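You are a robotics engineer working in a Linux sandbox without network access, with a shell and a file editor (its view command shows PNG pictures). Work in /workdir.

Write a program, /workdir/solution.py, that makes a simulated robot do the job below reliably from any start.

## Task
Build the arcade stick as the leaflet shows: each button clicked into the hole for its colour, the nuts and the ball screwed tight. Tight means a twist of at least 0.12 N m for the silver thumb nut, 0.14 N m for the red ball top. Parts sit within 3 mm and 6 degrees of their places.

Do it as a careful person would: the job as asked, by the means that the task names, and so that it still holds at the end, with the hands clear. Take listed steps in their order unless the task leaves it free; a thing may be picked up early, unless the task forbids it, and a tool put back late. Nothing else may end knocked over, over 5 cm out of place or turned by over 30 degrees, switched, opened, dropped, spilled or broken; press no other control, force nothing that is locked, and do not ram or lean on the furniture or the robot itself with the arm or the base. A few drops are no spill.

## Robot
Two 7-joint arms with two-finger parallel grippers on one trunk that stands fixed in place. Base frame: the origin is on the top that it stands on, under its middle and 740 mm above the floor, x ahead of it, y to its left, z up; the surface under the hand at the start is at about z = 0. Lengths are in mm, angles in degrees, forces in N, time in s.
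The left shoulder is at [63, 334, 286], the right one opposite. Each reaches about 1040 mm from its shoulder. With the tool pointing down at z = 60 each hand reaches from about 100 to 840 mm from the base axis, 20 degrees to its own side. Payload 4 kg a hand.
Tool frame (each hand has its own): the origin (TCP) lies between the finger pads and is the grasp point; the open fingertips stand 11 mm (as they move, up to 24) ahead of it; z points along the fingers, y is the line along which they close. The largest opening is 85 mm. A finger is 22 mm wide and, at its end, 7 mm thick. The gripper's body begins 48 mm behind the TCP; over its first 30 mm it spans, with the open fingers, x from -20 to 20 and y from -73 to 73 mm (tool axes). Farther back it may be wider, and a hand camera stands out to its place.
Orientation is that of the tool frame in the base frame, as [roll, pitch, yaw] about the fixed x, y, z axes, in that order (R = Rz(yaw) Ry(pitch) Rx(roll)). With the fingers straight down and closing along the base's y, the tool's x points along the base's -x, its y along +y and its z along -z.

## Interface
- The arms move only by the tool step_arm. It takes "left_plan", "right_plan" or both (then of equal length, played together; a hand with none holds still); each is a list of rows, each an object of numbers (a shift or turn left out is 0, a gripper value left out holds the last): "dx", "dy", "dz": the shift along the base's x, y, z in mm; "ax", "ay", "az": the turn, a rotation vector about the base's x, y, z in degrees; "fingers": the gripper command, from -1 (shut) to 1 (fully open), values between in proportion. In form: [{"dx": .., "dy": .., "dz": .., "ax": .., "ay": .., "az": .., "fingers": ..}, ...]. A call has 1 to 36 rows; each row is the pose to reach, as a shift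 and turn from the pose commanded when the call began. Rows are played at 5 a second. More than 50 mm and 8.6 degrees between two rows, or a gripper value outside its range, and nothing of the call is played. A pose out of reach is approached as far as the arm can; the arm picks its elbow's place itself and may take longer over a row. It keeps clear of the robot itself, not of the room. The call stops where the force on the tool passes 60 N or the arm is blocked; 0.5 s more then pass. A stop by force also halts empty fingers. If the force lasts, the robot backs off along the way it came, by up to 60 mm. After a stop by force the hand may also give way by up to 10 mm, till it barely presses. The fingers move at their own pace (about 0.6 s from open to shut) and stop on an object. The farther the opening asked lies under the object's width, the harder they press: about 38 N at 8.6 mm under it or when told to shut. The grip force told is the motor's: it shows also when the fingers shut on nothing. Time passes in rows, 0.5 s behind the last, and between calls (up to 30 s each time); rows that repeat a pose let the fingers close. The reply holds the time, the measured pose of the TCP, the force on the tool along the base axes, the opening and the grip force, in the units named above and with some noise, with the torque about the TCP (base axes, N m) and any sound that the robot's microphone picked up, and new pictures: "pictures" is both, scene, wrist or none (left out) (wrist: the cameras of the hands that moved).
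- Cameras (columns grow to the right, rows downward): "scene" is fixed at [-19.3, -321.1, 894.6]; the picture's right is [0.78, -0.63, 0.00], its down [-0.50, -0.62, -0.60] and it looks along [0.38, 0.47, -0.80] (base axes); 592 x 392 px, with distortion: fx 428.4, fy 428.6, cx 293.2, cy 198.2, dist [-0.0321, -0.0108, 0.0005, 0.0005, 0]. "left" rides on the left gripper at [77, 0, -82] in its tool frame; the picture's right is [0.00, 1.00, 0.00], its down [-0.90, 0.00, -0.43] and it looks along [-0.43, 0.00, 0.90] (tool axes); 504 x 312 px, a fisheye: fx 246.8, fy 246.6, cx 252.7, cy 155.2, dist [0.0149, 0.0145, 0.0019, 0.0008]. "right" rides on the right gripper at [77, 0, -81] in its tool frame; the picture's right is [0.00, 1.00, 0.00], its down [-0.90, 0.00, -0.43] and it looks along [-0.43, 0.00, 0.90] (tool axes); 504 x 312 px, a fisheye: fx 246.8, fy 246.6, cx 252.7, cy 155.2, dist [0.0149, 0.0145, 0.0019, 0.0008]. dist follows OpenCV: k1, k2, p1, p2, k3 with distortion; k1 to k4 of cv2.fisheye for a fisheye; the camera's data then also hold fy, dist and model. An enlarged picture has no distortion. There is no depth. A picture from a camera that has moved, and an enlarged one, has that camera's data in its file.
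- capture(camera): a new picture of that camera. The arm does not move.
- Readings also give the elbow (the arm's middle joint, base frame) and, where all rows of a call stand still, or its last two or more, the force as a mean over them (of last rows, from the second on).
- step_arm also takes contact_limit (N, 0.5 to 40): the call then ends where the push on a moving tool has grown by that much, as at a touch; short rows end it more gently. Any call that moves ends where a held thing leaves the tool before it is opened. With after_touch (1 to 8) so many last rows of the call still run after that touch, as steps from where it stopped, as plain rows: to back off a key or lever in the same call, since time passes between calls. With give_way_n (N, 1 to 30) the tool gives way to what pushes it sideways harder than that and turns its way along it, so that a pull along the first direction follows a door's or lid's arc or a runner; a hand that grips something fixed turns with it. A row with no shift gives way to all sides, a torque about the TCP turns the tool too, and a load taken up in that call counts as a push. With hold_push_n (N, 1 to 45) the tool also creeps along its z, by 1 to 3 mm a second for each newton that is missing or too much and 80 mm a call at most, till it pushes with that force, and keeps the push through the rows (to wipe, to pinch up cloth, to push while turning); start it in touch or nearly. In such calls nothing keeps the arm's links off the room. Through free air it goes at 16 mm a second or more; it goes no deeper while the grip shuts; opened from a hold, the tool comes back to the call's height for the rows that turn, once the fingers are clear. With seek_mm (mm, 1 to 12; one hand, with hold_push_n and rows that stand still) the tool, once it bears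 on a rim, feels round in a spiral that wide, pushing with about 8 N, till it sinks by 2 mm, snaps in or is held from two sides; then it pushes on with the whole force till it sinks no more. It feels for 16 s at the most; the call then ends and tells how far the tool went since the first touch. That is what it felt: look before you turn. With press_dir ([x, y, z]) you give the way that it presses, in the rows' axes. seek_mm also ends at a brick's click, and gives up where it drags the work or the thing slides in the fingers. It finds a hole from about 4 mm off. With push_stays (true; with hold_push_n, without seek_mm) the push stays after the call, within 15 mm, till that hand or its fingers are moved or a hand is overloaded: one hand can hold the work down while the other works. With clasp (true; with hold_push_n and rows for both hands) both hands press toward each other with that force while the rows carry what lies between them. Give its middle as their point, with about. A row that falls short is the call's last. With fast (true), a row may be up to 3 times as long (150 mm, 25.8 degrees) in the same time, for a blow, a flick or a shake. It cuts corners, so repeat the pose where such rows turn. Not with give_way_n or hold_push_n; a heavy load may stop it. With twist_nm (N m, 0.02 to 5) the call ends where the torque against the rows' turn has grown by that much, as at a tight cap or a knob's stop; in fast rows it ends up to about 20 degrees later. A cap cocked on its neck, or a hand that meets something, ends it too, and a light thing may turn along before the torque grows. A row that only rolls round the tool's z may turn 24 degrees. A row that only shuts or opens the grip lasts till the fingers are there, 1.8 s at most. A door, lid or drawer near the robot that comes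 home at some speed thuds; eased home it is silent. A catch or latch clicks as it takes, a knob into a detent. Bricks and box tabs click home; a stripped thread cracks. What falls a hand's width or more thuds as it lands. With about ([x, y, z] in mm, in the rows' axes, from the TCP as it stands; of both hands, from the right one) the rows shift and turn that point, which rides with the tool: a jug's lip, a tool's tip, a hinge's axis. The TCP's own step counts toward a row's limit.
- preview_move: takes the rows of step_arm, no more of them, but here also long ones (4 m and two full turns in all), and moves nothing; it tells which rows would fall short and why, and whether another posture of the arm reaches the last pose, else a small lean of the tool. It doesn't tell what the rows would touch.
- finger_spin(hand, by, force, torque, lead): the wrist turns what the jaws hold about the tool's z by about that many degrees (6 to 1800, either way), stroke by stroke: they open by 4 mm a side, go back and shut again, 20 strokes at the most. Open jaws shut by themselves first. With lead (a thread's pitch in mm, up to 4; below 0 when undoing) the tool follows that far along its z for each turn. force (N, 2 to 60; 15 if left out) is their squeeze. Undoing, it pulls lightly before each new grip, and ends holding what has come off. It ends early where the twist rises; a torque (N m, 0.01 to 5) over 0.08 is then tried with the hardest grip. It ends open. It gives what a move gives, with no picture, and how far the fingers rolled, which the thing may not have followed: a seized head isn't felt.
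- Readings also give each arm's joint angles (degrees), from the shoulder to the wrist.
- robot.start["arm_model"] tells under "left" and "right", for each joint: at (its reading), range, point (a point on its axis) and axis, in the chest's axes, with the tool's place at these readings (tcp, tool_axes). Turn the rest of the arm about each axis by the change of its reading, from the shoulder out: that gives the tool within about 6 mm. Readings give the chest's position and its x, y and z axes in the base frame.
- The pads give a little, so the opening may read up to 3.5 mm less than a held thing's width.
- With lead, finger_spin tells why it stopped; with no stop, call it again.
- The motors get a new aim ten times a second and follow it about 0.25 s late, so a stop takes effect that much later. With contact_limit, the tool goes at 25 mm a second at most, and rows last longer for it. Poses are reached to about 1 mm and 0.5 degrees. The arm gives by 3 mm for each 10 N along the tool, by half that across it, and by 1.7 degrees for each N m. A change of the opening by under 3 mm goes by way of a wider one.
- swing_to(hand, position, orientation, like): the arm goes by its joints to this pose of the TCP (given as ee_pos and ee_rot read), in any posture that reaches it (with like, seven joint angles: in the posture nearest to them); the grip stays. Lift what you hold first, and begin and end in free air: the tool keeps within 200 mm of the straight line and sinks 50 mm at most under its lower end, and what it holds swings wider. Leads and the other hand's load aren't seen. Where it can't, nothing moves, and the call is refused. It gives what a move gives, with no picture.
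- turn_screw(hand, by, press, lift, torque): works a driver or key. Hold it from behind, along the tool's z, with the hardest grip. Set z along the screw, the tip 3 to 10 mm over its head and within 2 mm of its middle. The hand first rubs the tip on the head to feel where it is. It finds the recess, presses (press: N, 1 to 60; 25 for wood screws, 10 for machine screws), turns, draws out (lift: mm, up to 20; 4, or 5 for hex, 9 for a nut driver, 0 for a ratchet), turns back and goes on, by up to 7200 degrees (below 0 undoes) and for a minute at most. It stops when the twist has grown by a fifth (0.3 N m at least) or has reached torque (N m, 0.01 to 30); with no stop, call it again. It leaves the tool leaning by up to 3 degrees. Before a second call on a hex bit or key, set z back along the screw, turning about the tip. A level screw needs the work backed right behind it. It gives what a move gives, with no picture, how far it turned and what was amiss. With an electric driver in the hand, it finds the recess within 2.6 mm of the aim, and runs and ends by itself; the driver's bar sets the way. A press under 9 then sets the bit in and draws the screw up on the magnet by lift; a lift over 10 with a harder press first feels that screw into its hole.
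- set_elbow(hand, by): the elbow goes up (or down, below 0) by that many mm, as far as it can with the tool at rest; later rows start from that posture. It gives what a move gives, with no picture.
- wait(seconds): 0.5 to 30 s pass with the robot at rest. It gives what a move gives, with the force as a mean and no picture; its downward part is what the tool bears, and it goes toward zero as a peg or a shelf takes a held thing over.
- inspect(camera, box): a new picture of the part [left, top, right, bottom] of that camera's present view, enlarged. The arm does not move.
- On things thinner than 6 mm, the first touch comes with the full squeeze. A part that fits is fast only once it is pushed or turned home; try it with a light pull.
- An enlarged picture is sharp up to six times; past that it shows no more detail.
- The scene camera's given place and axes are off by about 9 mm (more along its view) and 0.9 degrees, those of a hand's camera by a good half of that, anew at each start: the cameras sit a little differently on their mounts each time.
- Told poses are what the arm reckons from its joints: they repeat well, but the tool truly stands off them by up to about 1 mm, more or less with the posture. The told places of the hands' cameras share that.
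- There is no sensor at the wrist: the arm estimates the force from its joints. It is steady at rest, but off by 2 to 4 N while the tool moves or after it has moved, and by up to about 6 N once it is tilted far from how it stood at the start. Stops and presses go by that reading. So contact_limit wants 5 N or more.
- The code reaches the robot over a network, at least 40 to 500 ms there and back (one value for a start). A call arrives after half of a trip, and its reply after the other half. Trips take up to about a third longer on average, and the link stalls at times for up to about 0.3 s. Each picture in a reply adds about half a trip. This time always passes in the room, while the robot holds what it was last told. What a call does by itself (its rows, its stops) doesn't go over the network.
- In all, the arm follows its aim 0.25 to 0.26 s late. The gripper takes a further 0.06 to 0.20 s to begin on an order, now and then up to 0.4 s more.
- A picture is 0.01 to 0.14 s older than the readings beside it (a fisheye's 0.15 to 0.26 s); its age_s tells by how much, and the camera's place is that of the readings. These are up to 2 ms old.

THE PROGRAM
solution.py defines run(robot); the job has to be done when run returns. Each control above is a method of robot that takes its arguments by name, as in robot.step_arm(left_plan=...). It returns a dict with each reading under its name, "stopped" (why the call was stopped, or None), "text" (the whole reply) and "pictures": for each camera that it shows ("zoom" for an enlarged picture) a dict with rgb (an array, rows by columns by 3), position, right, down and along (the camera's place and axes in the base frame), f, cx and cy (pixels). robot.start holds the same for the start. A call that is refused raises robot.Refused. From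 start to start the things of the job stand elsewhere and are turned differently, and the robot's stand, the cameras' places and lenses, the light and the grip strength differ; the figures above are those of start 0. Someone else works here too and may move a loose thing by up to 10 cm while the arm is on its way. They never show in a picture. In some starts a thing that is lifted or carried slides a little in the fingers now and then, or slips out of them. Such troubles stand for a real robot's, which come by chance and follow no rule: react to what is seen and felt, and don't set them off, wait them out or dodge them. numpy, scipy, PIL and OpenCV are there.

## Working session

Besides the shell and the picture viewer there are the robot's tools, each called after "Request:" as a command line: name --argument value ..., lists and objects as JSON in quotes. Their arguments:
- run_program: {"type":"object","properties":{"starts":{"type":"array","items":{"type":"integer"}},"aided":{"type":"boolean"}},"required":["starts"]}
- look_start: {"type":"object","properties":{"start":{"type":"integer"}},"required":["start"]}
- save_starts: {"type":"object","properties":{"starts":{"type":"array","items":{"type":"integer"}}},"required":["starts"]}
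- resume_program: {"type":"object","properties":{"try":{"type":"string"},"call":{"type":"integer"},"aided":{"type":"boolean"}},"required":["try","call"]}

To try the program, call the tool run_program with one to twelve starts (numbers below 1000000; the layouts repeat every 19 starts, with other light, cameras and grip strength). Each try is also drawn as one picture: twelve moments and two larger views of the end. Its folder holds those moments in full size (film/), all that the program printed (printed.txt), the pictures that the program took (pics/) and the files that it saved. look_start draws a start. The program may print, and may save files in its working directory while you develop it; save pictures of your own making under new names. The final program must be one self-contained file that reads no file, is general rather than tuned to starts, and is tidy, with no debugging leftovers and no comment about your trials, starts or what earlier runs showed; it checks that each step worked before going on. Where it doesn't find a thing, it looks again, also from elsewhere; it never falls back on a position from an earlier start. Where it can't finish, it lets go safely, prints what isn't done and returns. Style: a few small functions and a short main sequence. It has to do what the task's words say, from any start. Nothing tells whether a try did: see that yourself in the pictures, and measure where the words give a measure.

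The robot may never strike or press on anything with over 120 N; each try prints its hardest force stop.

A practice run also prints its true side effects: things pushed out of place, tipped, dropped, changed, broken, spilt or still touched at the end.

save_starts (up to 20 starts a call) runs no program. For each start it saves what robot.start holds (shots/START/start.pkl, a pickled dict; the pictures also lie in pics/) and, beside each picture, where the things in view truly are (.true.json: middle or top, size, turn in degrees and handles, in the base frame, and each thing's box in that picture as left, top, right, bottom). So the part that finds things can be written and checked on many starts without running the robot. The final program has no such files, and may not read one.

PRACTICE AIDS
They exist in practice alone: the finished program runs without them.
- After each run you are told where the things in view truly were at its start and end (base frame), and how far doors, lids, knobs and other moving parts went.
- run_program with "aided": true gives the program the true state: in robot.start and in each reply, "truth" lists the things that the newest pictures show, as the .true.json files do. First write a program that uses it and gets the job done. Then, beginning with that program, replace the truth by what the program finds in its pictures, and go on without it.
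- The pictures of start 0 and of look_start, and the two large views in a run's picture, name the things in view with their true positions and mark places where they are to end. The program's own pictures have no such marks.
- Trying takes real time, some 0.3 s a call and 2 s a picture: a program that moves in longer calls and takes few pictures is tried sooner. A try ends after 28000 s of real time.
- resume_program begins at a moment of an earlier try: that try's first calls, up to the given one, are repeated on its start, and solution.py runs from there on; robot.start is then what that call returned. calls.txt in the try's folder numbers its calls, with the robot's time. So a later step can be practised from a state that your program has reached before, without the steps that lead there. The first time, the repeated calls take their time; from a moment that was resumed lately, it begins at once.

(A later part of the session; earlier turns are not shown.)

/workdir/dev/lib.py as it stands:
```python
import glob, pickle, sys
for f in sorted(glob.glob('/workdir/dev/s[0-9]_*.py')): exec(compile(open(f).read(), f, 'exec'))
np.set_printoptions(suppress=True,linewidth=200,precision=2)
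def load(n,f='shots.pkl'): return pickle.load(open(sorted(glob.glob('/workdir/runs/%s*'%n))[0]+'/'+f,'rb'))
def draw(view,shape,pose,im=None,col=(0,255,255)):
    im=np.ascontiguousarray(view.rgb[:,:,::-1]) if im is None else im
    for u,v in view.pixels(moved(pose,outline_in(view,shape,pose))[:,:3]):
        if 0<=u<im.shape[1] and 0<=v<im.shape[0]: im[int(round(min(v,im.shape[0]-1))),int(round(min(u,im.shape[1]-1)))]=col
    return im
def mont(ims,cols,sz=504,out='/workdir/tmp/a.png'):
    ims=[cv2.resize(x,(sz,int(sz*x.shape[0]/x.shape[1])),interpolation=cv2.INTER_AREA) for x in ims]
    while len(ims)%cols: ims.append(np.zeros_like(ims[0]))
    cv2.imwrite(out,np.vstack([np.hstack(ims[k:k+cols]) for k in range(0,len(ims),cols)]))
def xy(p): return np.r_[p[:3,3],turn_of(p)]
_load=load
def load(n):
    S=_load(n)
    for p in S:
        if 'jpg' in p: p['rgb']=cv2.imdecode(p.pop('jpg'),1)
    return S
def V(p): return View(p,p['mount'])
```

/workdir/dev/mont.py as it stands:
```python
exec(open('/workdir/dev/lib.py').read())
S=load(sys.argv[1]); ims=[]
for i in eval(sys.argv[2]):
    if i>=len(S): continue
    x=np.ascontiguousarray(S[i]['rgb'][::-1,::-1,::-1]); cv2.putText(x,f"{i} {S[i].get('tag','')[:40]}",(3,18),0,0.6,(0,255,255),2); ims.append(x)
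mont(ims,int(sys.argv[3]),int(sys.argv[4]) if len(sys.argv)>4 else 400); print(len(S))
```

```bash
cd /workdir; cut -c1-200 runs/011*/log.txt | awk 'NR>12' | grep -v shot| head -42; grep calib runs/011*/log.txt | grep -v '#'; python3 dev/mont.py 011 "range(7,13)" 6 310
```

```text
#17 move<calibrate l t 31.5 [387.5, 347.0, 167.9] [179.7, -0.3, -137.0] F [-1.0, 1.3, 0.1] w 85.3 0.0 e [165, 303, 693] j7 150  
[0.91, 0.85, 0.9, 0.89]
calib left [327.37 383.77  18.     0.     0.    -0.06] [ 0.34  4.05  4.87  0.3   0.01 -0.17] 0.9214929214929215
#20 move l t 35.4 [291.8, 143.7, 252.1] [-179.9, 0.2, -128.9] F [0.5, 1.4, -0.4] w 85.3 0.1 e [75, 322, 706] j7 91  
#23 move l t 39.5 [292.3, 144.5, 232.1] [179.8, 0.3, -28.7] F [0.5, 2.7, 0.1] w 85.3 0.1 e [84, 312, 706] j7 -8  
[272. 144.  52.   0.   0. -90.] 0.929712011606667
[272.3  143.78  52.    -0.    -0.   -90.05] 0.9267015706806283
[272.5  143.69  52.    -0.    -0.   -90.02] 0.6420454545454546
#26 move l t 43.5 [327.9, 375.0, 160.3] [-179.9, -0.2, -36.8] F [0.6, 3.3, 0.1] w 59.3 0.1 e [122, 319, 702] j7 54  
#27 move l t 44.5 [327.1, 375.3, 75.1] [179.9, 0.2, -36.9] F [-0.1, -0.1, -0.5] w 59.3 0.0 e [221, 317, 674] j7 68  
again [327.35 383.53  18.     0.     0.    -0.08] 0.8595317725752508
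#30 move l t 46.2 [327.6, 374.8, 42.5] [179.9, 0.1, -36.9] F [0.0, 2.0, 0.3] w 59.3 0.0 e [260, 332, 656] j7 73  
#31 move l t 48.3 [326.8, 375.5, 30.3] [179.9, 0.0, -36.9] F [1.2, 1.7, -0.7] w 59.3 0.0 e [274, 343, 648] j7 74  
#32 grip l t 50.0 [326.9, 375.4, 30.5] [180.0, 0.0, -37.2] F [-0.1, 1.6, 1.5] w 44.7 37.7 e [274, 343, 648] j7 74  
#34 move<shift l t 51.1 [327.4, 375.0, 40.2] [180.0, -0.1, -37.3] F [-0.7, 1.1, -1.5] w 44.7 37.8 e [262, 336, 655] j7 73  
#35 move<shift l t 52.6 [326.2, 375.7, 140.2] [180.0, 0.0, -37.3] F [-0.8, 2.0, -2.9] w 44.7 36.8 e [143, 317, 698] j7 57  
held [ 0.1  -0.01 -0.2   0.06  0.08 -0.06] 0.5531135531135531
#37 move l t 55.4 [314.4, 144.1, 139.1] [180.0, 0.1, -37.3] F [-0.5, 2.9, -2.2] w 44.7 37.2 e [140, 244, 690] j7 9  
#38 move l t 58.1 [314.6, 144.1, 139.6] [-179.9, 0.0, -127.2] F [-1.5, 0.5, -2.0] w 44.7 37.2 e [161, 275, 691] j7 89  
#39 move l t 59.3 [264.0, 144.4, 119.0] [-179.9, 0.0, -127.1] F [1.5, 2.1, -0.4] w 44.7 36.6 e [149, 271, 693] j7 81  
#41 move l t 62.1 [263.9, 144.4, 86.1] [180.0, 0.0, -127.0] F [-1.2, 1.3, -1.0] w 44.7 37.5 e [176, 243, 681] j7 81  
held [-0.58  0.49 -0.04 -0.02  0.01 -0.09] 0.652014652014652 [-0.85  0.26 21.56 -0.02  0.01  0.07]
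#43 move l t 63.0 [263.9, 143.3, 84.8] [180.0, 0.0, -127.0] F [-1.2, 1.4, -2.6] w 44.7 37.0 e [177, 242, 680] j7 81  
held [ 0.46  0.54  0.05 -0.01  0.01 -0.01] 0.6483516483516484 [ 0.75  0.57 20.29 -0.03  0.02  0.07]
#45 move l t 63.9 [263.9, 143.3, 84.9] [-179.9, 0.0, -127.0] F [-0.9, 1.8, -1.8] w 44.7 37.3 e [177, 242, 680] j7 81  
#46 move l t 67.4 [263.7, 143.0, 64.8] [-179.9, 0.1, -127.1] F [-0.9, -0.2, 2.3] w 44.7 37.2 e [195, 225, 670] j7 80 stopped in row 13 (left hand): the force on the tool changed by as much as was aske
down [ 0.59 -0.15  0.29  0.09  0.03 -0.02]
#47 grip l t 68.8 [263.9, 143.1, 64.7] [-179.9, 0.0, -127.0] F [-0.6, 1.0, -0.3] w 60.1 0.1 e [196, 225, 670] j7 80  
#48 move<shift l t 70.2 [263.9, 143.4, 80.2] [-179.8, 0.0, -127.0] F [0.0, 2.1, -2.4] w 60.1 0.0 e [182, 239, 678] j7 81  
#49 move<shift l t 71.4 [263.8, 143.7, 199.8] [-179.7, 0.0, -127.0] F [-0.1, 1.9, 0.0] w 60.1 0.1 e [87, 317, 706] j7 84  
#50 grip l t 72.6 [263.7, 143.6, 199.4] [-179.8, 0.0, -127.0] F [-0.4, 2.2, -0.5] w 84.8 0.0 e [88, 317, 705] j7 84  
seated [ 0.33  0.5  -1.39 -1.86 -0.27  0.11] 0.6666666666666666
#52 move<shift l t 73.9 [263.3, 143.8, 320.2] [-179.7, 0.0, -127.1] F [0.7, 2.2, -1.4] w 84.8 0.0 e [38, 352, 705] j7 86  
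#53 move l t 76.4 [470.1, 308.9, 369.9] [-180.0, 0.0, -90.2] F [0.4, 1.3, 1.0] w 84.8 0.0 e [156, 314, 695] j7 91  
#56 move l t 79.7 [250.4, 310.5, 369.7] [-180.0, 0.0, -90.2] F [1.0, 0.8, -0.5] w 84.8 0.1 e [-57, 377, 687] j7 79  
#59 move l t 83.4 [181.1, 150.8, 370.2] [-179.9, -0.2, 0.0] F [0.4, 1.3, -0.9] w 84.8 0.0 e [-74, 336, 685] j7 -35  
#62 move l t 88.3 [269.7, 90.3, 370.1] [-180.0, -0.1, -90.1] F [0.5, 0.0, 0.4] w 84.8 0.2 e [71, 332, 707] j7 41  
#65 move l t 91.0 [480.2, 90.8, 369.1] [179.8, 0.0, -90.1] F [0.3, 1.0, -0.1] w 84.8 0.0 e [234, 284, 666] j7 53  
#68 move l t 94.9 [300.8, 339.8, 539.8] [179.9, 0.0, -90.1] F [0.5, -0.7, 0.2] w 84.8 0.1 e [22, 328, 705] j7 94  
#69 move<calibrate r t 99.8 [272.2, 183.7, 251.9] [-179.8, -0.1, -52.7] F [-0.6, 0.7, -2.3] w 85.3 0.1 e [189, -114, 623] j7 -126  
#72 move<calibrate r t 103.3 [271.9, 73.8, 192.1] [-179.9, -0.3, 22.3] F [-0.7, 0.1, -1.3] w 85.3 0.0 e [224, -200, 651] j7 -57  
#75 move<calibrate r t 107.3 [272.4, 173.8, 252.6] [179.9, 0.0, 107.2] F [-0.8, 1.0, -1.8] w 85.3 0.1 e [262, -138, 602] j7 20  
calib left [327.37 383.77  18.     0.     0.    -0.06] [ 0.34  4.05  4.87  0.3   0.01 -0.17] 0.9214929214929215
calib right [272.56 143.19  52.     0.     0.   -89.76] [ 2.7   0.53  0.34  0.59 -0.08 -0.02] 0.8257575757575758
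26
```

View /workdir/tmp/a.png

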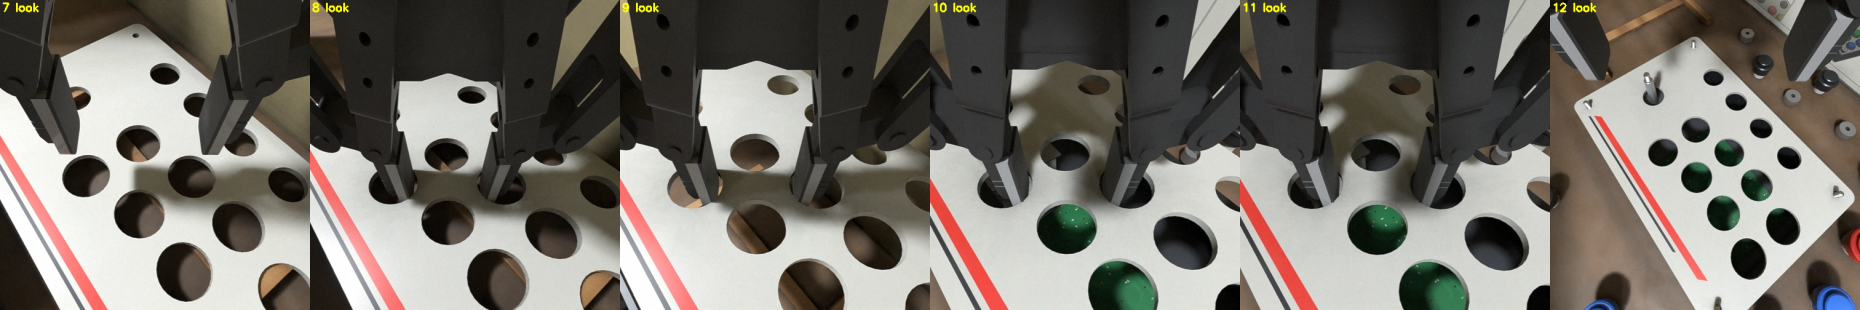

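```bash
cd /workdir; ls; ls dev runs; wc -l dev/*.py; cat dev/s1_geometry.py dev/s2_view.py
```

```text
__pycache__
dev
pics
runs
shots
solution.py
start0
tmp
dev:
base.py
base2.py
debug.py
e1.py
e2.py
e3.py
fit0.py
lib.py
mk.sh
mont.py
s1_geometry.py
s2_view.py
s3_kit.py
s5_hand.py
vis0.py

runs:
002_start1
003_start0
004_start0
005_start0
006_start0
007_start10
007_start3
007_start9
008_start0
009_start0
010_start0
011_start0
   61 dev/base.py
   33 dev/base2.py
   47 dev/debug.py
   28 dev/e1.py
   64 dev/e2.py
   19 dev/e3.py
   31 dev/fit0.py
   21 dev/lib.py
    6 dev/mont.py
   84 dev/s1_geometry.py
  149 dev/s2_view.py
   49 dev/s3_kit.py
  115 dev/s5_hand.py
   22 dev/vis0.py
  729 total
"""Builds the arcade stick as its leaflet shows. Lengths are in mm, angles in degrees."""
from collections import namedtuple

import cv2
import numpy as np
from scipy.ndimage import gaussian_filter1d
from scipy.optimize import least_squares
from scipy.spatial.transform import Rotation

UP = np.array([0.0, 0.0, 1.0])


class Unfinished(Exception):
    """The job cannot be carried on."""


# ---------------------------------------------------------------- geometry

def frame(shift=(0, 0, 0), turn=(0, 0, 0)):
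    """The 4 x 4 pose with this shift and rotation vector."""
    pose = np.eye(4)
    pose[:3, :3] = Rotation.from_rotvec(turn, degrees=True).as_matrix()
    pose[:3, 3] = shift
    return pose


def apply(pose, points):
    return np.asarray(points, float) @ pose[:3, :3].T + pose[:3, 3]


def turn_of(pose):
    return Rotation.from_matrix(pose[:3, :3]).as_rotvec(degrees=True)


def bearing(vector):
    return np.degrees(np.arctan2(vector[1], vector[0]))


def towards(angle):
    return np.array([np.cos(np.radians(angle)), np.sin(np.radians(angle)), 0.0])


def wrap(angle):
    return (angle + 180) % 360 - 180


def unit(vectors):
    return vectors / (np.linalg.norm(vectors, axis=-1, keepdims=True) + 1e-9)


def gap(a, b):
    """Distance in the plane of the table."""
    return float(np.hypot(a[0] - b[0], a[1] - b[1]))


def tool_pose(point, heading):
    """Fingers straight down; the hand camera looks towards the heading."""
    return frame(point, (0, 0, heading)) @ frame(turn=(0, 180, 0))


def heading_of(pose):
    return bearing(pose[:3, 1]) - 90


# An outline has one row for each point: its place, its tangent (the outside lies to
# the right), and +1 or -1 where the outside is known to be the brighter or darker side.

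def rim(centre, radius, contrast=0, count=32):
    angles = np.arange(count) * 2 * np.pi / count
    out = np.c_[np.cos(angles), np.sin(angles), np.zeros(count)]
    return np.c_[np.add(centre, radius * out), np.cross(UP, out), np.full(count, contrast)]


def flanks(eye, x, y, radius, low, high, contrast=0, count=6):
    """The two sides of an upright cylinder as seen from the eye."""
    axis = np.c_[np.full(count, x), np.full(count, y), np.linspace(low, high, count)]
    right = unit(np.cross([x - eye[0], y - eye[1], 0], UP))
    return np.vstack([np.c_[axis + side * radius * right, np.tile(side * UP, (count, 1)),
                            np.full(count, contrast)] for side in (1, -1)])


def moved(pose, outline):
    return np.c_[apply(pose, outline[:, :3]), outline[:, 3:6] @ pose[:3, :3].T, outline[:, 6]]


# ---------------------------------------------------------------- pictures

def told_pose(picture):
    pose = frame(picture["position"])
    axes = np.c_[picture["right"], picture["down"], picture["along"]]
    pose[:3, :3] = Rotation.from_matrix(axes).as_matrix()
    return pose


class View:
    """An enlarged picture and the pose of the camera that took it."""

    def __init__(self, picture, mount):
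        self.told = told_pose(picture)
        self.pose = self.told @ mount
        self.focal, self.middle = picture["f"], np.array([picture["cx"], picture["cy"]])
        self.rgb = picture["rgb"]
        self.image = cv2.GaussianBlur(np.sqrt(self.rgb.astype(np.float32) / 255), (0, 0), 0.8)

    @property
    def eye(self):
        return self.pose[:3, 3]

    @property
    def tool(self):
        return self.told @ np.linalg.inv(CAMERA_IN_TOOL)

    def pixels(self, points):
        local = (points - self.eye) @ self.pose[:3, :3]
        return self.middle + self.focal * local[..., :2] / np.maximum(local[..., 2:], 1e-3)

    def support(self, outline, shifts, grain):
        """How well the picture's edges follow the outline at each shift (up to 1); NaN out of sight."""
        scale = min(1.0, np.linalg.norm(outline[:, :3].mean(0) + shifts.mean(0) - self.eye) / self.focal / grain)
        image = cv2.GaussianBlur(self.image, (0, 0), 0.6 / scale)
        dx, dy = (cv2.Sobel(image, cv2.CV_32F, i, 1 - i, scale=1 / (8 * scale)) for i in (1, 0))
        field = np.dstack([(dx * dx - dy * dy).sum(2), (2 * dx * dy).sum(2)])
        field /= (dx * dx + dy * dy).sum(2, keepdims=True) + 0.012 ** 2
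        scores = []
        for some in np.array_split(shifts, len(shifts) // 4000 + 1):
            points = some[:, None] + outline[:, :3]
            start = self.pixels(points)
            x, y = np.moveaxis(unit(self.pixels(points + outline[:, 3:6]) - start), 2, 0)
            fit = (sample(field, start) * np.dstack([y * y - x * x, -2 * x * y])).sum(2)
            seen = np.isfinite(fit).mean(1)
            scores.append(np.where(seen > 0.6, np.nan_to_num(fit).mean(1) / np.maximum(seen, 0.9), np.nan))
        return np.concatenate(scores)

    def edges(self, outline, reach):
        """For each outline point: the best edge within reach, its normal, and whether it is clear."""
        start = self.pixels(outline[:, :3])
        along = unit(self.pixels(outline[:, :3] + 0.1 * outline[:, 3:6]) - start)
        normal = np.c_[-along[:, 1], along[:, 0]]
        span = max(2.5, reach * self.focal / np.linalg.norm(outline[:, :3].mean(0) - self.eye))
        steps = np.arange(-int(2 * span) - 1, int(2 * span) + 2) / 2
        profile = sample(self.image, start[:, None] + steps[:, None] * normal[:, None])
        slope = gaussian_filter1d(profile, 1.0, axis=1, order=1, mode="nearest")
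        contrast = outline[:, 6:]
        power = np.where(contrast != 0, contrast * slope.sum(2), np.abs(slope).sum(2))
        seen = np.isfinite(power).all(1)
        power = np.nan_to_num(power)
        best = (power * (1 - 0.5 * (steps / span) ** 2))[:, 1:-1].argmax(1) + 1
        before, peak, after = (power[np.arange(len(best)), best + i] for i in (-1, 0, 1))
        between = np.clip(0.5 * (before - after) / np.minimum(before - 2 * peak + after, -1e-9), -1, 1)
        found = start + (steps[best] + between / 2)[:, None] * normal
        return found, normal, seen & (peak > 0.012) & (np.abs(between) < 1), seen


def sample(image, pixels, outside=np.nan):
    pixels = pixels.astype(np.float32)
    return cv2.remap(image, pixels[..., 0], pixels[..., 1], cv2.INTER_LINEAR,
                     borderMode=cv2.BORDER_CONSTANT, borderValue=(outside,) * 4)


def outline_in(view, shape, pose):
    return shape(apply(np.linalg.inv(pose), view.eye))


FLAT, FREE = (0, 1, 5), (0, 1, 2, 3, 4, 5)


def align(views, shape, pose, free, reaches, mount=None):
    """Fits a shape's pose to the pictures' edges along the free axes; also the camera's mount, if given.

    Returns the pose, the mount and the share of the outline that lies on edges.
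    """
    for reach in reaches:
        matches, total = [], 0
        for view in views:
            outline = outline_in(view, shape, pose)
            found, normal, clear, seen = view.edges(moved(pose, outline), reach)
            matches.append((view, outline[clear, :3], found[clear], normal[clear]))
            total += seen.sum()

        def update(change):
            step = np.zeros(6)
            step[list(free)] = change[:len(free)]
            new_mount = None if mount is None else mount @ frame(change[-6:-3], change[-3:])
            return pose @ frame(step[:3], step[3:]), new_mount

        def misses(change):
            new_pose, new_mount = update(change)
            for view in views if mount is not None else ():
                view.pose = view.told @ new_mount
            return np.concatenate([((view.pixels(apply(new_pose, points)) - found) * normal).sum(1)
                                   for view, points, found, normal in matches] + [0.05 * change])

        count = len(free) + (0 if mount is None else 6)
        change = least_squares(misses, np.zeros(count), loss="cauchy", f_scale=max(1.0, reach)).x
        error = np.abs(misses(change)[:-count])
        pose, mount = update(change)
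    near = max(1.2, 0.5 * views[0].focal / np.linalg.norm(pose[:3, 3] - views[0].eye))
    return pose, mount, (error < near).sum() / max(total, 1)


def grid(reach, step):
    x, y = np.meshgrid(*[np.arange(-reach, reach + step / 2, step)] * 2)
    return np.c_[x.ravel(), y.ravel(), np.zeros(x.size)]


def search_near(views, shape, pose, shifts, grain, yaws=(0,)):
    """The best of these shifts and turns of a shape's pose, and its support."""
    best = (pose, -1.0)
    for yaw in yaws:
        turned = pose @ frame(turn=(0, 0, yaw))
        scores = np.array([view.support(moved(turned, outline_in(view, shape, turned)), shifts, grain)
                           for view in views])
        score = np.nansum(scores, 0) / np.maximum(np.isfinite(scores).sum(0), 1)
        if score.max() > best[1]:
            best = (frame(shifts[score.argmax()]) @ turned, score.max())
    return best


def search_plate(view, drawing, height):
    """Where a drawing of a flat thing (2 mm a pixel) best matches the picture, and how well."""
    centre = view.eye + view.pose[:3, 2] * (view.eye[2] - height) / -view.pose[2, 2]
    u, v = np.meshgrid(*[np.arange(-480, 480, 2.0)] * 2)
    best = (-1, None)
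    for yaw in range(0, 360, 3):
        plane = frame(centre, (0, 0, yaw))
        flat = sample(view.image, view.pixels(apply(plane, np.dstack([u, v, 0 * u]))), 0.5)
        scores = cv2.matchTemplate(flat + 1e-3 * np.sin(u, dtype=np.float32)[..., None], drawing, cv2.TM_CCOEFF_NORMED)
        _, score, _, corner = cv2.minMaxLoc(scores)
        if score > best[0]:
            x, y = 2 * np.array(corner) + drawing.shape[1::-1] - 481
            best = (score, plane @ frame((x, y, 0)))
    return best[1], best[0]
```

```bash
cd /workdir; cat dev/s3_kit.py dev/s5_hand.py dev/e2.py dev/debug.py dev/mk.sh dev/lib.py dev/mont.py
```

```text
# ---------------------------------------------------------------- the kit
# Places are given in the frame of the panel's top face, with the lever towards -x.

LEVER = (-80, -8)
STUDS = [(x, y) for x in (-111, 111) for y in (-71, 71)]
HOLES = {"black": [(x, 62) for x in (-60, -20, 20, 60)],
         "red": [(-20, 6), (-20, -35)], "yellow": [(20, 18), (20, -23)],
         "green": [(60, 18), (60, -23)], "blue": [(100, 12), (100, -29)]}
BORES = ([(*hole, 12 if colour == "black" else 15) for colour in HOLES for hole in HOLES[colour]]
         + [(*LEVER, 12)] + [(*stud, 3) for stud in STUDS])
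PANEL_ON_RAILS, PANEL_ON_CASE, PANEL_THICKNESS = 18.0, 52.0, 4.0


def sides(x, y, z, half_x, half_y, contrast):
    """The four straight sides of a level rectangle."""
    return [moved(frame((x, y, z), (0, 0, yaw)),
                  np.array([[t, -half, 0, 1, 0, 0, contrast] for t in np.linspace(10 - run, run - 10, 16)]))
            for yaw, run, half in ((0, half_x, half_y), (90, half_y, half_x),
                                   (180, half_x, half_y), (270, half_y, half_x))]


def panel_shape(eye):
    return np.vstack([rim((x, y, 0), radius - 0.2, 1, 24) for x, y, radius in BORES])


def case_shape(eye):
    studs = [flanks(eye, x, y, 2.5, -0.5, 8.5, -1, 8) for x, y in STUDS]
    return np.vstack(studs + [flanks(eye, *LEVER, 4.5, 7, 29), flanks(eye, *LEVER, 2.9, 35, 40)])


def case_outline(eye):
    rims = sides(0, 0, -PANEL_THICKNESS, 125, 85, 0)
    return np.vstack(rims + sides(40, -5, -43.7, 65, 42, 0) + sides(*LEVER, -13, 31, 31, 0))


def drawings():
    """Rough top views of the panel and the case on the table, for searching."""
    x, y = np.meshgrid(np.arange(-133, 134, 2), np.arange(-93, 94, 2))
    plate = (abs(x) < 125) & (abs(y) < 85)
    panel, case = np.empty((2, *x.shape, 3), np.float32)
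    panel[:], case[:] = (0.55, 0.5, 0.45), (0.7, 0.6, 0.52)
    panel[plate], case[plate] = 0.9, 0.42
    for hole_x, hole_y, radius in BORES:
        panel[np.hypot(x - hole_x, y - hole_y) < radius] = 0.45
    case[(abs(x - 36) < 59) & (abs(y + 4) < 38)] = (0.42, 0.68, 0.52)
    case[(abs(x - LEVER[0]) < 30) & (abs(y - LEVER[1]) < 30)] = 0.62
    return panel, case


# ---------------------------------------------------------------- arms

SIDE = {"left": 1, "right": -1}
CRUISE = 150.0          # a height of the TCP at which anything held clears the work
WRIST_RANGE = 160.0
CAMERA_IN_TOOL = frame((76.8, 0, -82.1), (0, -25.5, 0)) @ frame(turn=(0, 0, 90))


def tip_reach(opening):
    """How far the fingertips stand ahead of the TCP; the fingers swing on parallel links."""
    return np.sqrt(57.0 ** 2 - (opening / 2 - 5.5) ** 2) - 33.0


class Hand:
    """One arm with its gripper and camera. Both hands share one dict of readings."""

    def __init__(self, robot, name, readings):
        self.robot, self.name, self.readings = robot, name, readings
        self.shoulder = np.array(robot.start["arm_model"][name]["point"][0])
        self.lens = robot.start["pictures"][name]
        self.aim = self.pose
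        self.mount = np.eye(4)
        self.parked = False

    def call(self, tool, **arguments):
        reply = getattr(self.robot, tool)(**arguments)
        self.readings.update(reply)
        return reply

    def read(self, what):
        return self.readings[f"{self.name}_{what}"]

    @property
    def pose(self):
        pose = frame(self.read("ee_pos"))
        pose[:3, :3] = Rotation.from_euler("xyz", self.read("ee_rot"), degrees=True).as_matrix()
        return pose

    @property
    def point(self):
        return self.pose[:3, 3]

    @property
    def opening(self):
        return self.read("gripper_width")

    def wrist(self, point, heading):
        """The last joint's angle, anticlockwise from above, with the elbow upright."""
        return wrap(heading - bearing(np.subtract(point, self.shoulder)) - 180)

    def heading(self, point, wrist):
        return wrap(wrist + bearing(np.subtract(point, self.shoulder)) + 180)

    def rows_to(self, goal, step):
        """Rows along a straight line; the wrist turns the way round that its range allows."""
        start = self.aim
        shift = goal[:3, 3] - start[:3, 3]
        swept = wrap(self.heading(goal[:3, 3], 0) - self.heading(start[:3, 3], 0))
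        wrist_now = -SIDE[self.name] * self.read("joint angles")[6]
        wanted = self.wrist(goal[:3, 3], heading_of(goal)) - wrist_now + swept
        roll = wanted + wrap(heading_of(goal) - heading_of(start) - wanted)
        lean = turn_of(frame(turn=(0, 0, -roll)) @ goal @ np.linalg.inv(start))
        count = int(max(np.linalg.norm(shift) / step, np.hypot(roll, np.linalg.norm(lean)) / 8.2)) + 1
        return [row(share * shift, turn_of(frame(turn=(0, 0, share * roll)) @ frame(turn=share * lean)))
                for share in np.arange(1, count + 1) / count]

    def play(self, rows, **options):
        """Plays rows and keeps track of the commanded pose, which is steadier than the readings."""
        reply = self.call("step_arm", **{f"{self.name}_plan": rows}, **options)
        last = [rows[-1].get(key, 0) for key in ("dx", "dy", "dz", "ax", "ay", "az")]
        aim = frame(self.aim[:3, 3] + last[:3], last[3:]) @ frame(turn=turn_of(self.aim))
        lag = np.linalg.inv(aim) @ self.pose
        followed = not reply["stopped"] and np.linalg.norm(lag[:3, 3]) < 2 and np.linalg.norm(turn_of(lag)) < 1
        self.aim = aim @ frame(0.3 * lag[:3, 3], 0.3 * turn_of(lag)) if followed else self.pose
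        return reply

    def move(self, goal, step=45.0, opening=None, **options):
        """Goes to a pose; returns whether the way was free."""
        while True:
            rows = self.rows_to(goal, step)
            if opening is not None:
                rows[0]["fingers"] = opening / 42.5 - 1
            if self.play(rows[:36], **options)["stopped"]:
                return False
            if len(rows) <= 36:
                return True

    def shift(self, by, **options):
        return self.move(frame(by) @ self.aim, **options)

    def grip(self, opening):
        self.play([{"fingers": opening / 42.5 - 1}])

    def raise_elbow(self):
        self.call("set_elbow", hand=self.name, by=300)

    def look(self, point, radius):
        """An enlarged picture of everything within the radius of a point."""
        x, y, z = apply(np.linalg.inv(self.pose @ CAMERA_IN_TOOL), point)
        off_axis = np.arctan2(np.hypot(x, y), z)
        middle = np.array([self.lens["cx"], self.lens["cy"]]) + self.lens["f"] * off_axis * unit(np.array([x, y]))
        return self.enlarge(middle, self.lens["f"] * np.arctan2(radius, np.linalg.norm([x, y, z])))

    def enlarge(self, middle, half):
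        size = np.array(self.lens["rgb"].shape[1::-1])
        middle = np.clip(middle, 20, size - 20)
        halves = np.minimum(max(half, 30), np.minimum(middle, size - middle))
        box = [int(round(edge)) for edge in (*(middle - halves), *(middle + halves))]
        return View(self.robot.inspect(camera=self.name, box=box)["pictures"]["zoom"], self.mount)


def row(shift=(0, 0, 0), turn=(0, 0, 0)):
    return dict(zip(("dx", "dy", "dz", "ax", "ay", "az"), map(float, (*shift, *turn))))

def wide(hand): return hand.enlarge((252,110),150)
def calibrate(hand, panel, centre, wrists):
    views=[]
    for wrist,height,side in zip(wrists,(200,140,200,150),(-60,50,-50,60)):
        p=centre+height*UP+side*panel[:3,0]
        hand.move(tool_pose(p,hand.heading(p,wrist))); hand.raise_elbow()
        views.append(wide(hand) if 0 else hand.look(panel[:3,3]+side*0.4*panel[:3,0],130))
    poses=[search_near([v],panel_shape,panel,grid(20,2),2,(-4,-2,0,2,4)) for v in views]
    log([round(float(s),2) for p,s in poses])
    start=poses[0][0].copy(); start[:3,3]=np.mean([p[:3,3] for p,_ in poses],0)
    panel,hand.mount,q=align(views,panel_shape,start,FLAT,(8,6,4,2,1,1),hand.mount)
    log('calib',hand.name,xy(panel),xy(hand.mount),q)
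    return panel
def run(robot):
    readings=dict(robot.start); L,R=Hand(robot,'left',readings),Hand(robot,'right',readings)
    T={t['name']:t for t in robot.start['truth']}
    PARK={'left':tool_pose((300,340,540),90),'right':tool_pose((300,-380,540),-90)}
    for h in (R,L): h.shift((-60,0,100))
    R.move(PARK['right']); R.raise_elbow()
    L.move(tool_pose((330,250,370),90)); L.raise_elbow()
    first=wide(L)
    P,C=drawings()
    panel,s=search_plate(first,P,18); log('panel',xy(panel),s)
    panel=calibrate(L,panel,panel[:3,3]+(0,-35,0),(50,-10,-75,-140))
    t=T['arcade stick case']; case=frame((*t['centre'][:2],52),(0,0,t['yaw']))
    views=[]
    for wrist,h in ((-90,200),(10,180)):
        p=case[:3,3]+(20,0,h); L.move(tool_pose(p,L.heading(p,wrist))); L.raise_elbow(); views.append(L.look(case[:3,3],150))
    case,s=search_near(views,case_outline,case,grid(12,2),2,range(-4,5)); log(xy(case),s)
    case,_,q=align(views,case_outline,case,FLAT,(3,2,1)); log(xy(case),q)
    case,_,q=align(views,case_shape,case,FLAT,(1.5,1,1)); log(xy(case),q)
    # grasp
    a,b=np.array([-20,-35,0.]),np.array([20,18,0.])
    span=np.linalg.norm(b-a); hd=bearing(b-a)+90
    grasp=panel@tool_pose((a+b)/2+(0,0,-9+tip_reach(span-20.4)),hd)
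    L.move(frame((0,0,130))@grasp,opening=span-7)
    L.move(frame((0,0,45))@grasp); L.raise_elbow()
    v=L.look(panel[:3,3],90); p2,_,q=align([v],panel_shape,panel,FLAT,(3,2,1,1)); log('again',xy(p2),q)
    L.move(frame((0,0,12))@grasp)
    L.move(grasp,step=4,contact_limit=10)
    L.grip(0); L.look(panel[:3,3],90)
    held=np.linalg.inv(L.pose)@panel
    L.shift((0,0,10),step=5); L.shift((0,0,100),step=25)
    v=L.look((L.pose@held)[:3,3],80); p2,_,q=align([v],panel_shape,L.pose@held,FREE,(3,2,1,1)); log('held',xy(np.linalg.inv(held)@np.linalg.inv(L.pose)@p2),q)
    goal=case@np.linalg.inv(held)
    via=frame((50,0,75))@goal
    L.move(frame(via[:3,3]-L.point)@L.pose,step=25); L.move(via); L.move(frame((0,0,55))@goal,step=20);L.raise_elbow()
    L.move(frame((0,0,22))@goal,step=5,contact_limit=10)
    for k in range(2):
        v=L.look((L.pose@held)[:3,3],80); p2,_,q=align([v],panel_shape,L.pose@held,FREE,(3,2,1,1)); log('held',xy(np.linalg.inv(held)@np.linalg.inv(L.pose)@p2),q,xy(np.linalg.inv(case)@p2))
        held=np.linalg.inv(v.tool)@p2; goal=case@np.linalg.inv(held)
        L.move(frame((0,0,20))@goal)
    L.move(frame((0,0,-4))@goal,step=2,contact_limit=12); log('down',xy(np.linalg.inv(case)@L.pose@held))
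    L.grip(span-7); L.shift((0,0,15),step=5); L.shift((0,0,120),opening=None); L.grip(85)
    v=L.look(case[:3,3],140); p2,_,q=align([v],panel_shape,case,FREE,(3,2,1,1)); log('seated',xy(np.linalg.inv(case)@p2),q); print('seated',xy(np.linalg.inv(case)@p2),q)
    VIEWS={'left':[([470,310,370],90),([250,310,370],90),([180,150,370],180),([270,90,370],90),([480,90,370],90)],
           'right':[([480,-80,370],-90),([270,-80,370],-90),([180,-130,370],180),([480,-200,370],90)]}
    L.shift((0,0,120))
    for h in (L,R):
        if h is R:
            calibrate(R,case,case[:3,3]+(0,-20,0),(-120,-40,40,120)); R.shift((0,-50,100))
        for p,yaw in VIEWS[h.name]:
            h.move(tool_pose(p,yaw)); h.raise_elbow(); h.enlarge((252,110),125)
        if h is L: h.move(PARK[h.name])

# ---- development only
import pickle as _pk, time as _tm, traceback as _tb
np.set_printoptions(suppress=True, linewidth=200, precision=2)
_SHOTS = []
_LOG = open('log.txt', 'w')
def log(*a): print(*a, file=_LOG, flush=True)
def xy(p): return np.round(np.r_[p[:3, 3], turn_of(p)], 2)
def st(h, tag=''):
    log(tag, h.name[0], 't', h.readings['time'], h.read('ee_pos'), h.read('ee_rot'), 'F', h.read('force'), 'T', h.read('torque'), 'w', h.opening, h.read('grip_force'), h.readings['stopped'] or '')
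class _Spy:
    def __init__(s, robot): s.r = robot; s.start = robot.start; s.Refused = robot.Refused; s.n = 0; s.hands = {}; s.truth = None
    def __getattr__(s, name):
        def f(**kw):
            import sys
            r = getattr(s.r, name)(**kw); s.n += 1
            fr = sys._getframe(1); chain = []
            while fr and len(chain) < 8:
                if fr.f_code.co_name not in ('call', 'play', '<listcomp>', 'enlarge', 'run', '_run', '<module>', '_run_code', '_run_module_as_main'): chain.append(fr.f_code.co_name)
                if fr.f_code.co_name in ('_run',): break
                fr = fr.f_back
            tag = '<'.join(chain[:3])
            if r.get('truth'): s.truth = r['truth']
            if name == 'inspect':
                p = dict(r['pictures']['zoom']); p['tag'] = tag; p['hand'] = kw['camera']; p['call'] = s.n
                h = s.hands.get(kw['camera'])
                if h: p['mount'] = h.mount.copy(); p['tool'] = h.pose; p['opening'] = h.opening
                p['jpg'] = cv2.imencode('.png', p.pop('rgb'))[1]
                _SHOTS.append(p); log('#%d shot %d' % (s.n, len(_SHOTS) - 1), tag)
            elif 'time' in r:
                h = kw.get('hand') or ('left' if 'left_plan' in kw else 'right' if 'right_plan' in kw else s.__dict__.get('lasth', 'left')); s.lasth = h
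                std = ('time', 'stopped', 'text', 'pictures', 'truth', 'chest position', 'chest axes')
                extra = {k: v for k, v in r.items() if k not in std and not k.startswith(('left_', 'right_')) and 'joints allow' not in k and not (name == 'set_elbow' and 'out of reach' in k)}
                if name != 'set_elbow' or extra: log('#%d' % s.n, tag, h[0], 't', r['time'], r[h + '_ee_pos'], r[h + '_ee_rot'], 'F', r[h + '_force'], 'w', r[h + '_gripper_width'], r[h + '_grip_force'], 'e', np.round(r[h + '_elbow']).astype(int).tolist(), 'j7', round(r[h + '_joint angles'][6]), (r['stopped'] or '')[:110], extra or '')
            return r
        return f
_hand_init = Hand.__init__
def _hi(self, robot, name, readings):
    _hand_init(self, robot, name, readings); robot.hands[name] = self
Hand.__init__ = _hi
_run = run
def run(robot):
    t0 = _tm.time()
    try: _run(_Spy(robot))
    except Exception:
        log(_tb.format_exc()); print(_tb.format_exc()[-600:])
    _pk.dump(_SHOTS, open('shots.pkl', 'wb')); log('real', _tm.time() - t0)
#!/bin/bash
cd /workdir; cat dev/s[0-9]_*.py "$@" dev/debug.py > solution.py; python3 -m py_compile solution.py
import glob, pickle, sys
for f in sorted(glob.glob('/workdir/dev/s[0-9]_*.py')): exec(compile(open(f).read(), f, 'exec'))
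np.set_printoptions(suppress=True,linewidth=200,precision=2)
def load(n,f='shots.pkl'): return pickle.load(open(sorted(glob.glob('/workdir/runs/%s*'%n))[0]+'/'+f,'rb'))
def draw(view,shape,pose,im=None,col=(0,255,255)):
    im=np.ascontiguousarray(view.rgb[:,:,::-1]) if im is None else im
    for u,v in view.pixels(moved(pose,outline_in(view,shape,pose))[:,:3]):
        if 0<=u<im.shape[1] and 0<=v<im.shape[0]: im[int(round(min(v,im.shape[0]-1))),int(round(min(u,im.shape[1]-1)))]=col
    return im
def mont(ims,cols,sz=504,out='/workdir/tmp/a.png'):
    ims=[cv2.resize(x,(sz,int(sz*x.shape[0]/x.shape[1])),interpolation=cv2.INTER_AREA) for x in ims]
    while len(ims)%cols: ims.append(np.zeros_like(ims[0]))
    cv2.imwrite(out,np.vstack([np.hstack(ims[k:k+cols]) for k in range(0,len(ims),cols)]))
def xy(p): return np.r_[p[:3,3],turn_of(p)]
_load=load
def load(n):
    S=_load(n)
    for p in S:
        if 'jpg' in p: p['rgb']=cv2.imdecode(p.pop('jpg'),1)
    return S
def V(p): return View(p,p['mount'])
exec(open('/workdir/dev/lib.py').read())
S=load(sys.argv[1]); ims=[]
for i in eval(sys.argv[2]):
    if i>=len(S): continue
    x=np.ascontiguousarray(S[i]['rgb'][::-1,::-1,::-1]); cv2.putText(x,f"{i} {S[i].get('tag','')[:40]}",(3,18),0,0.6,(0,255,255),2); ims.append(x)
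mont(ims,int(sys.argv[3]),int(sys.argv[4]) if len(sys.argv)>4 else 400); print(len(S))
```

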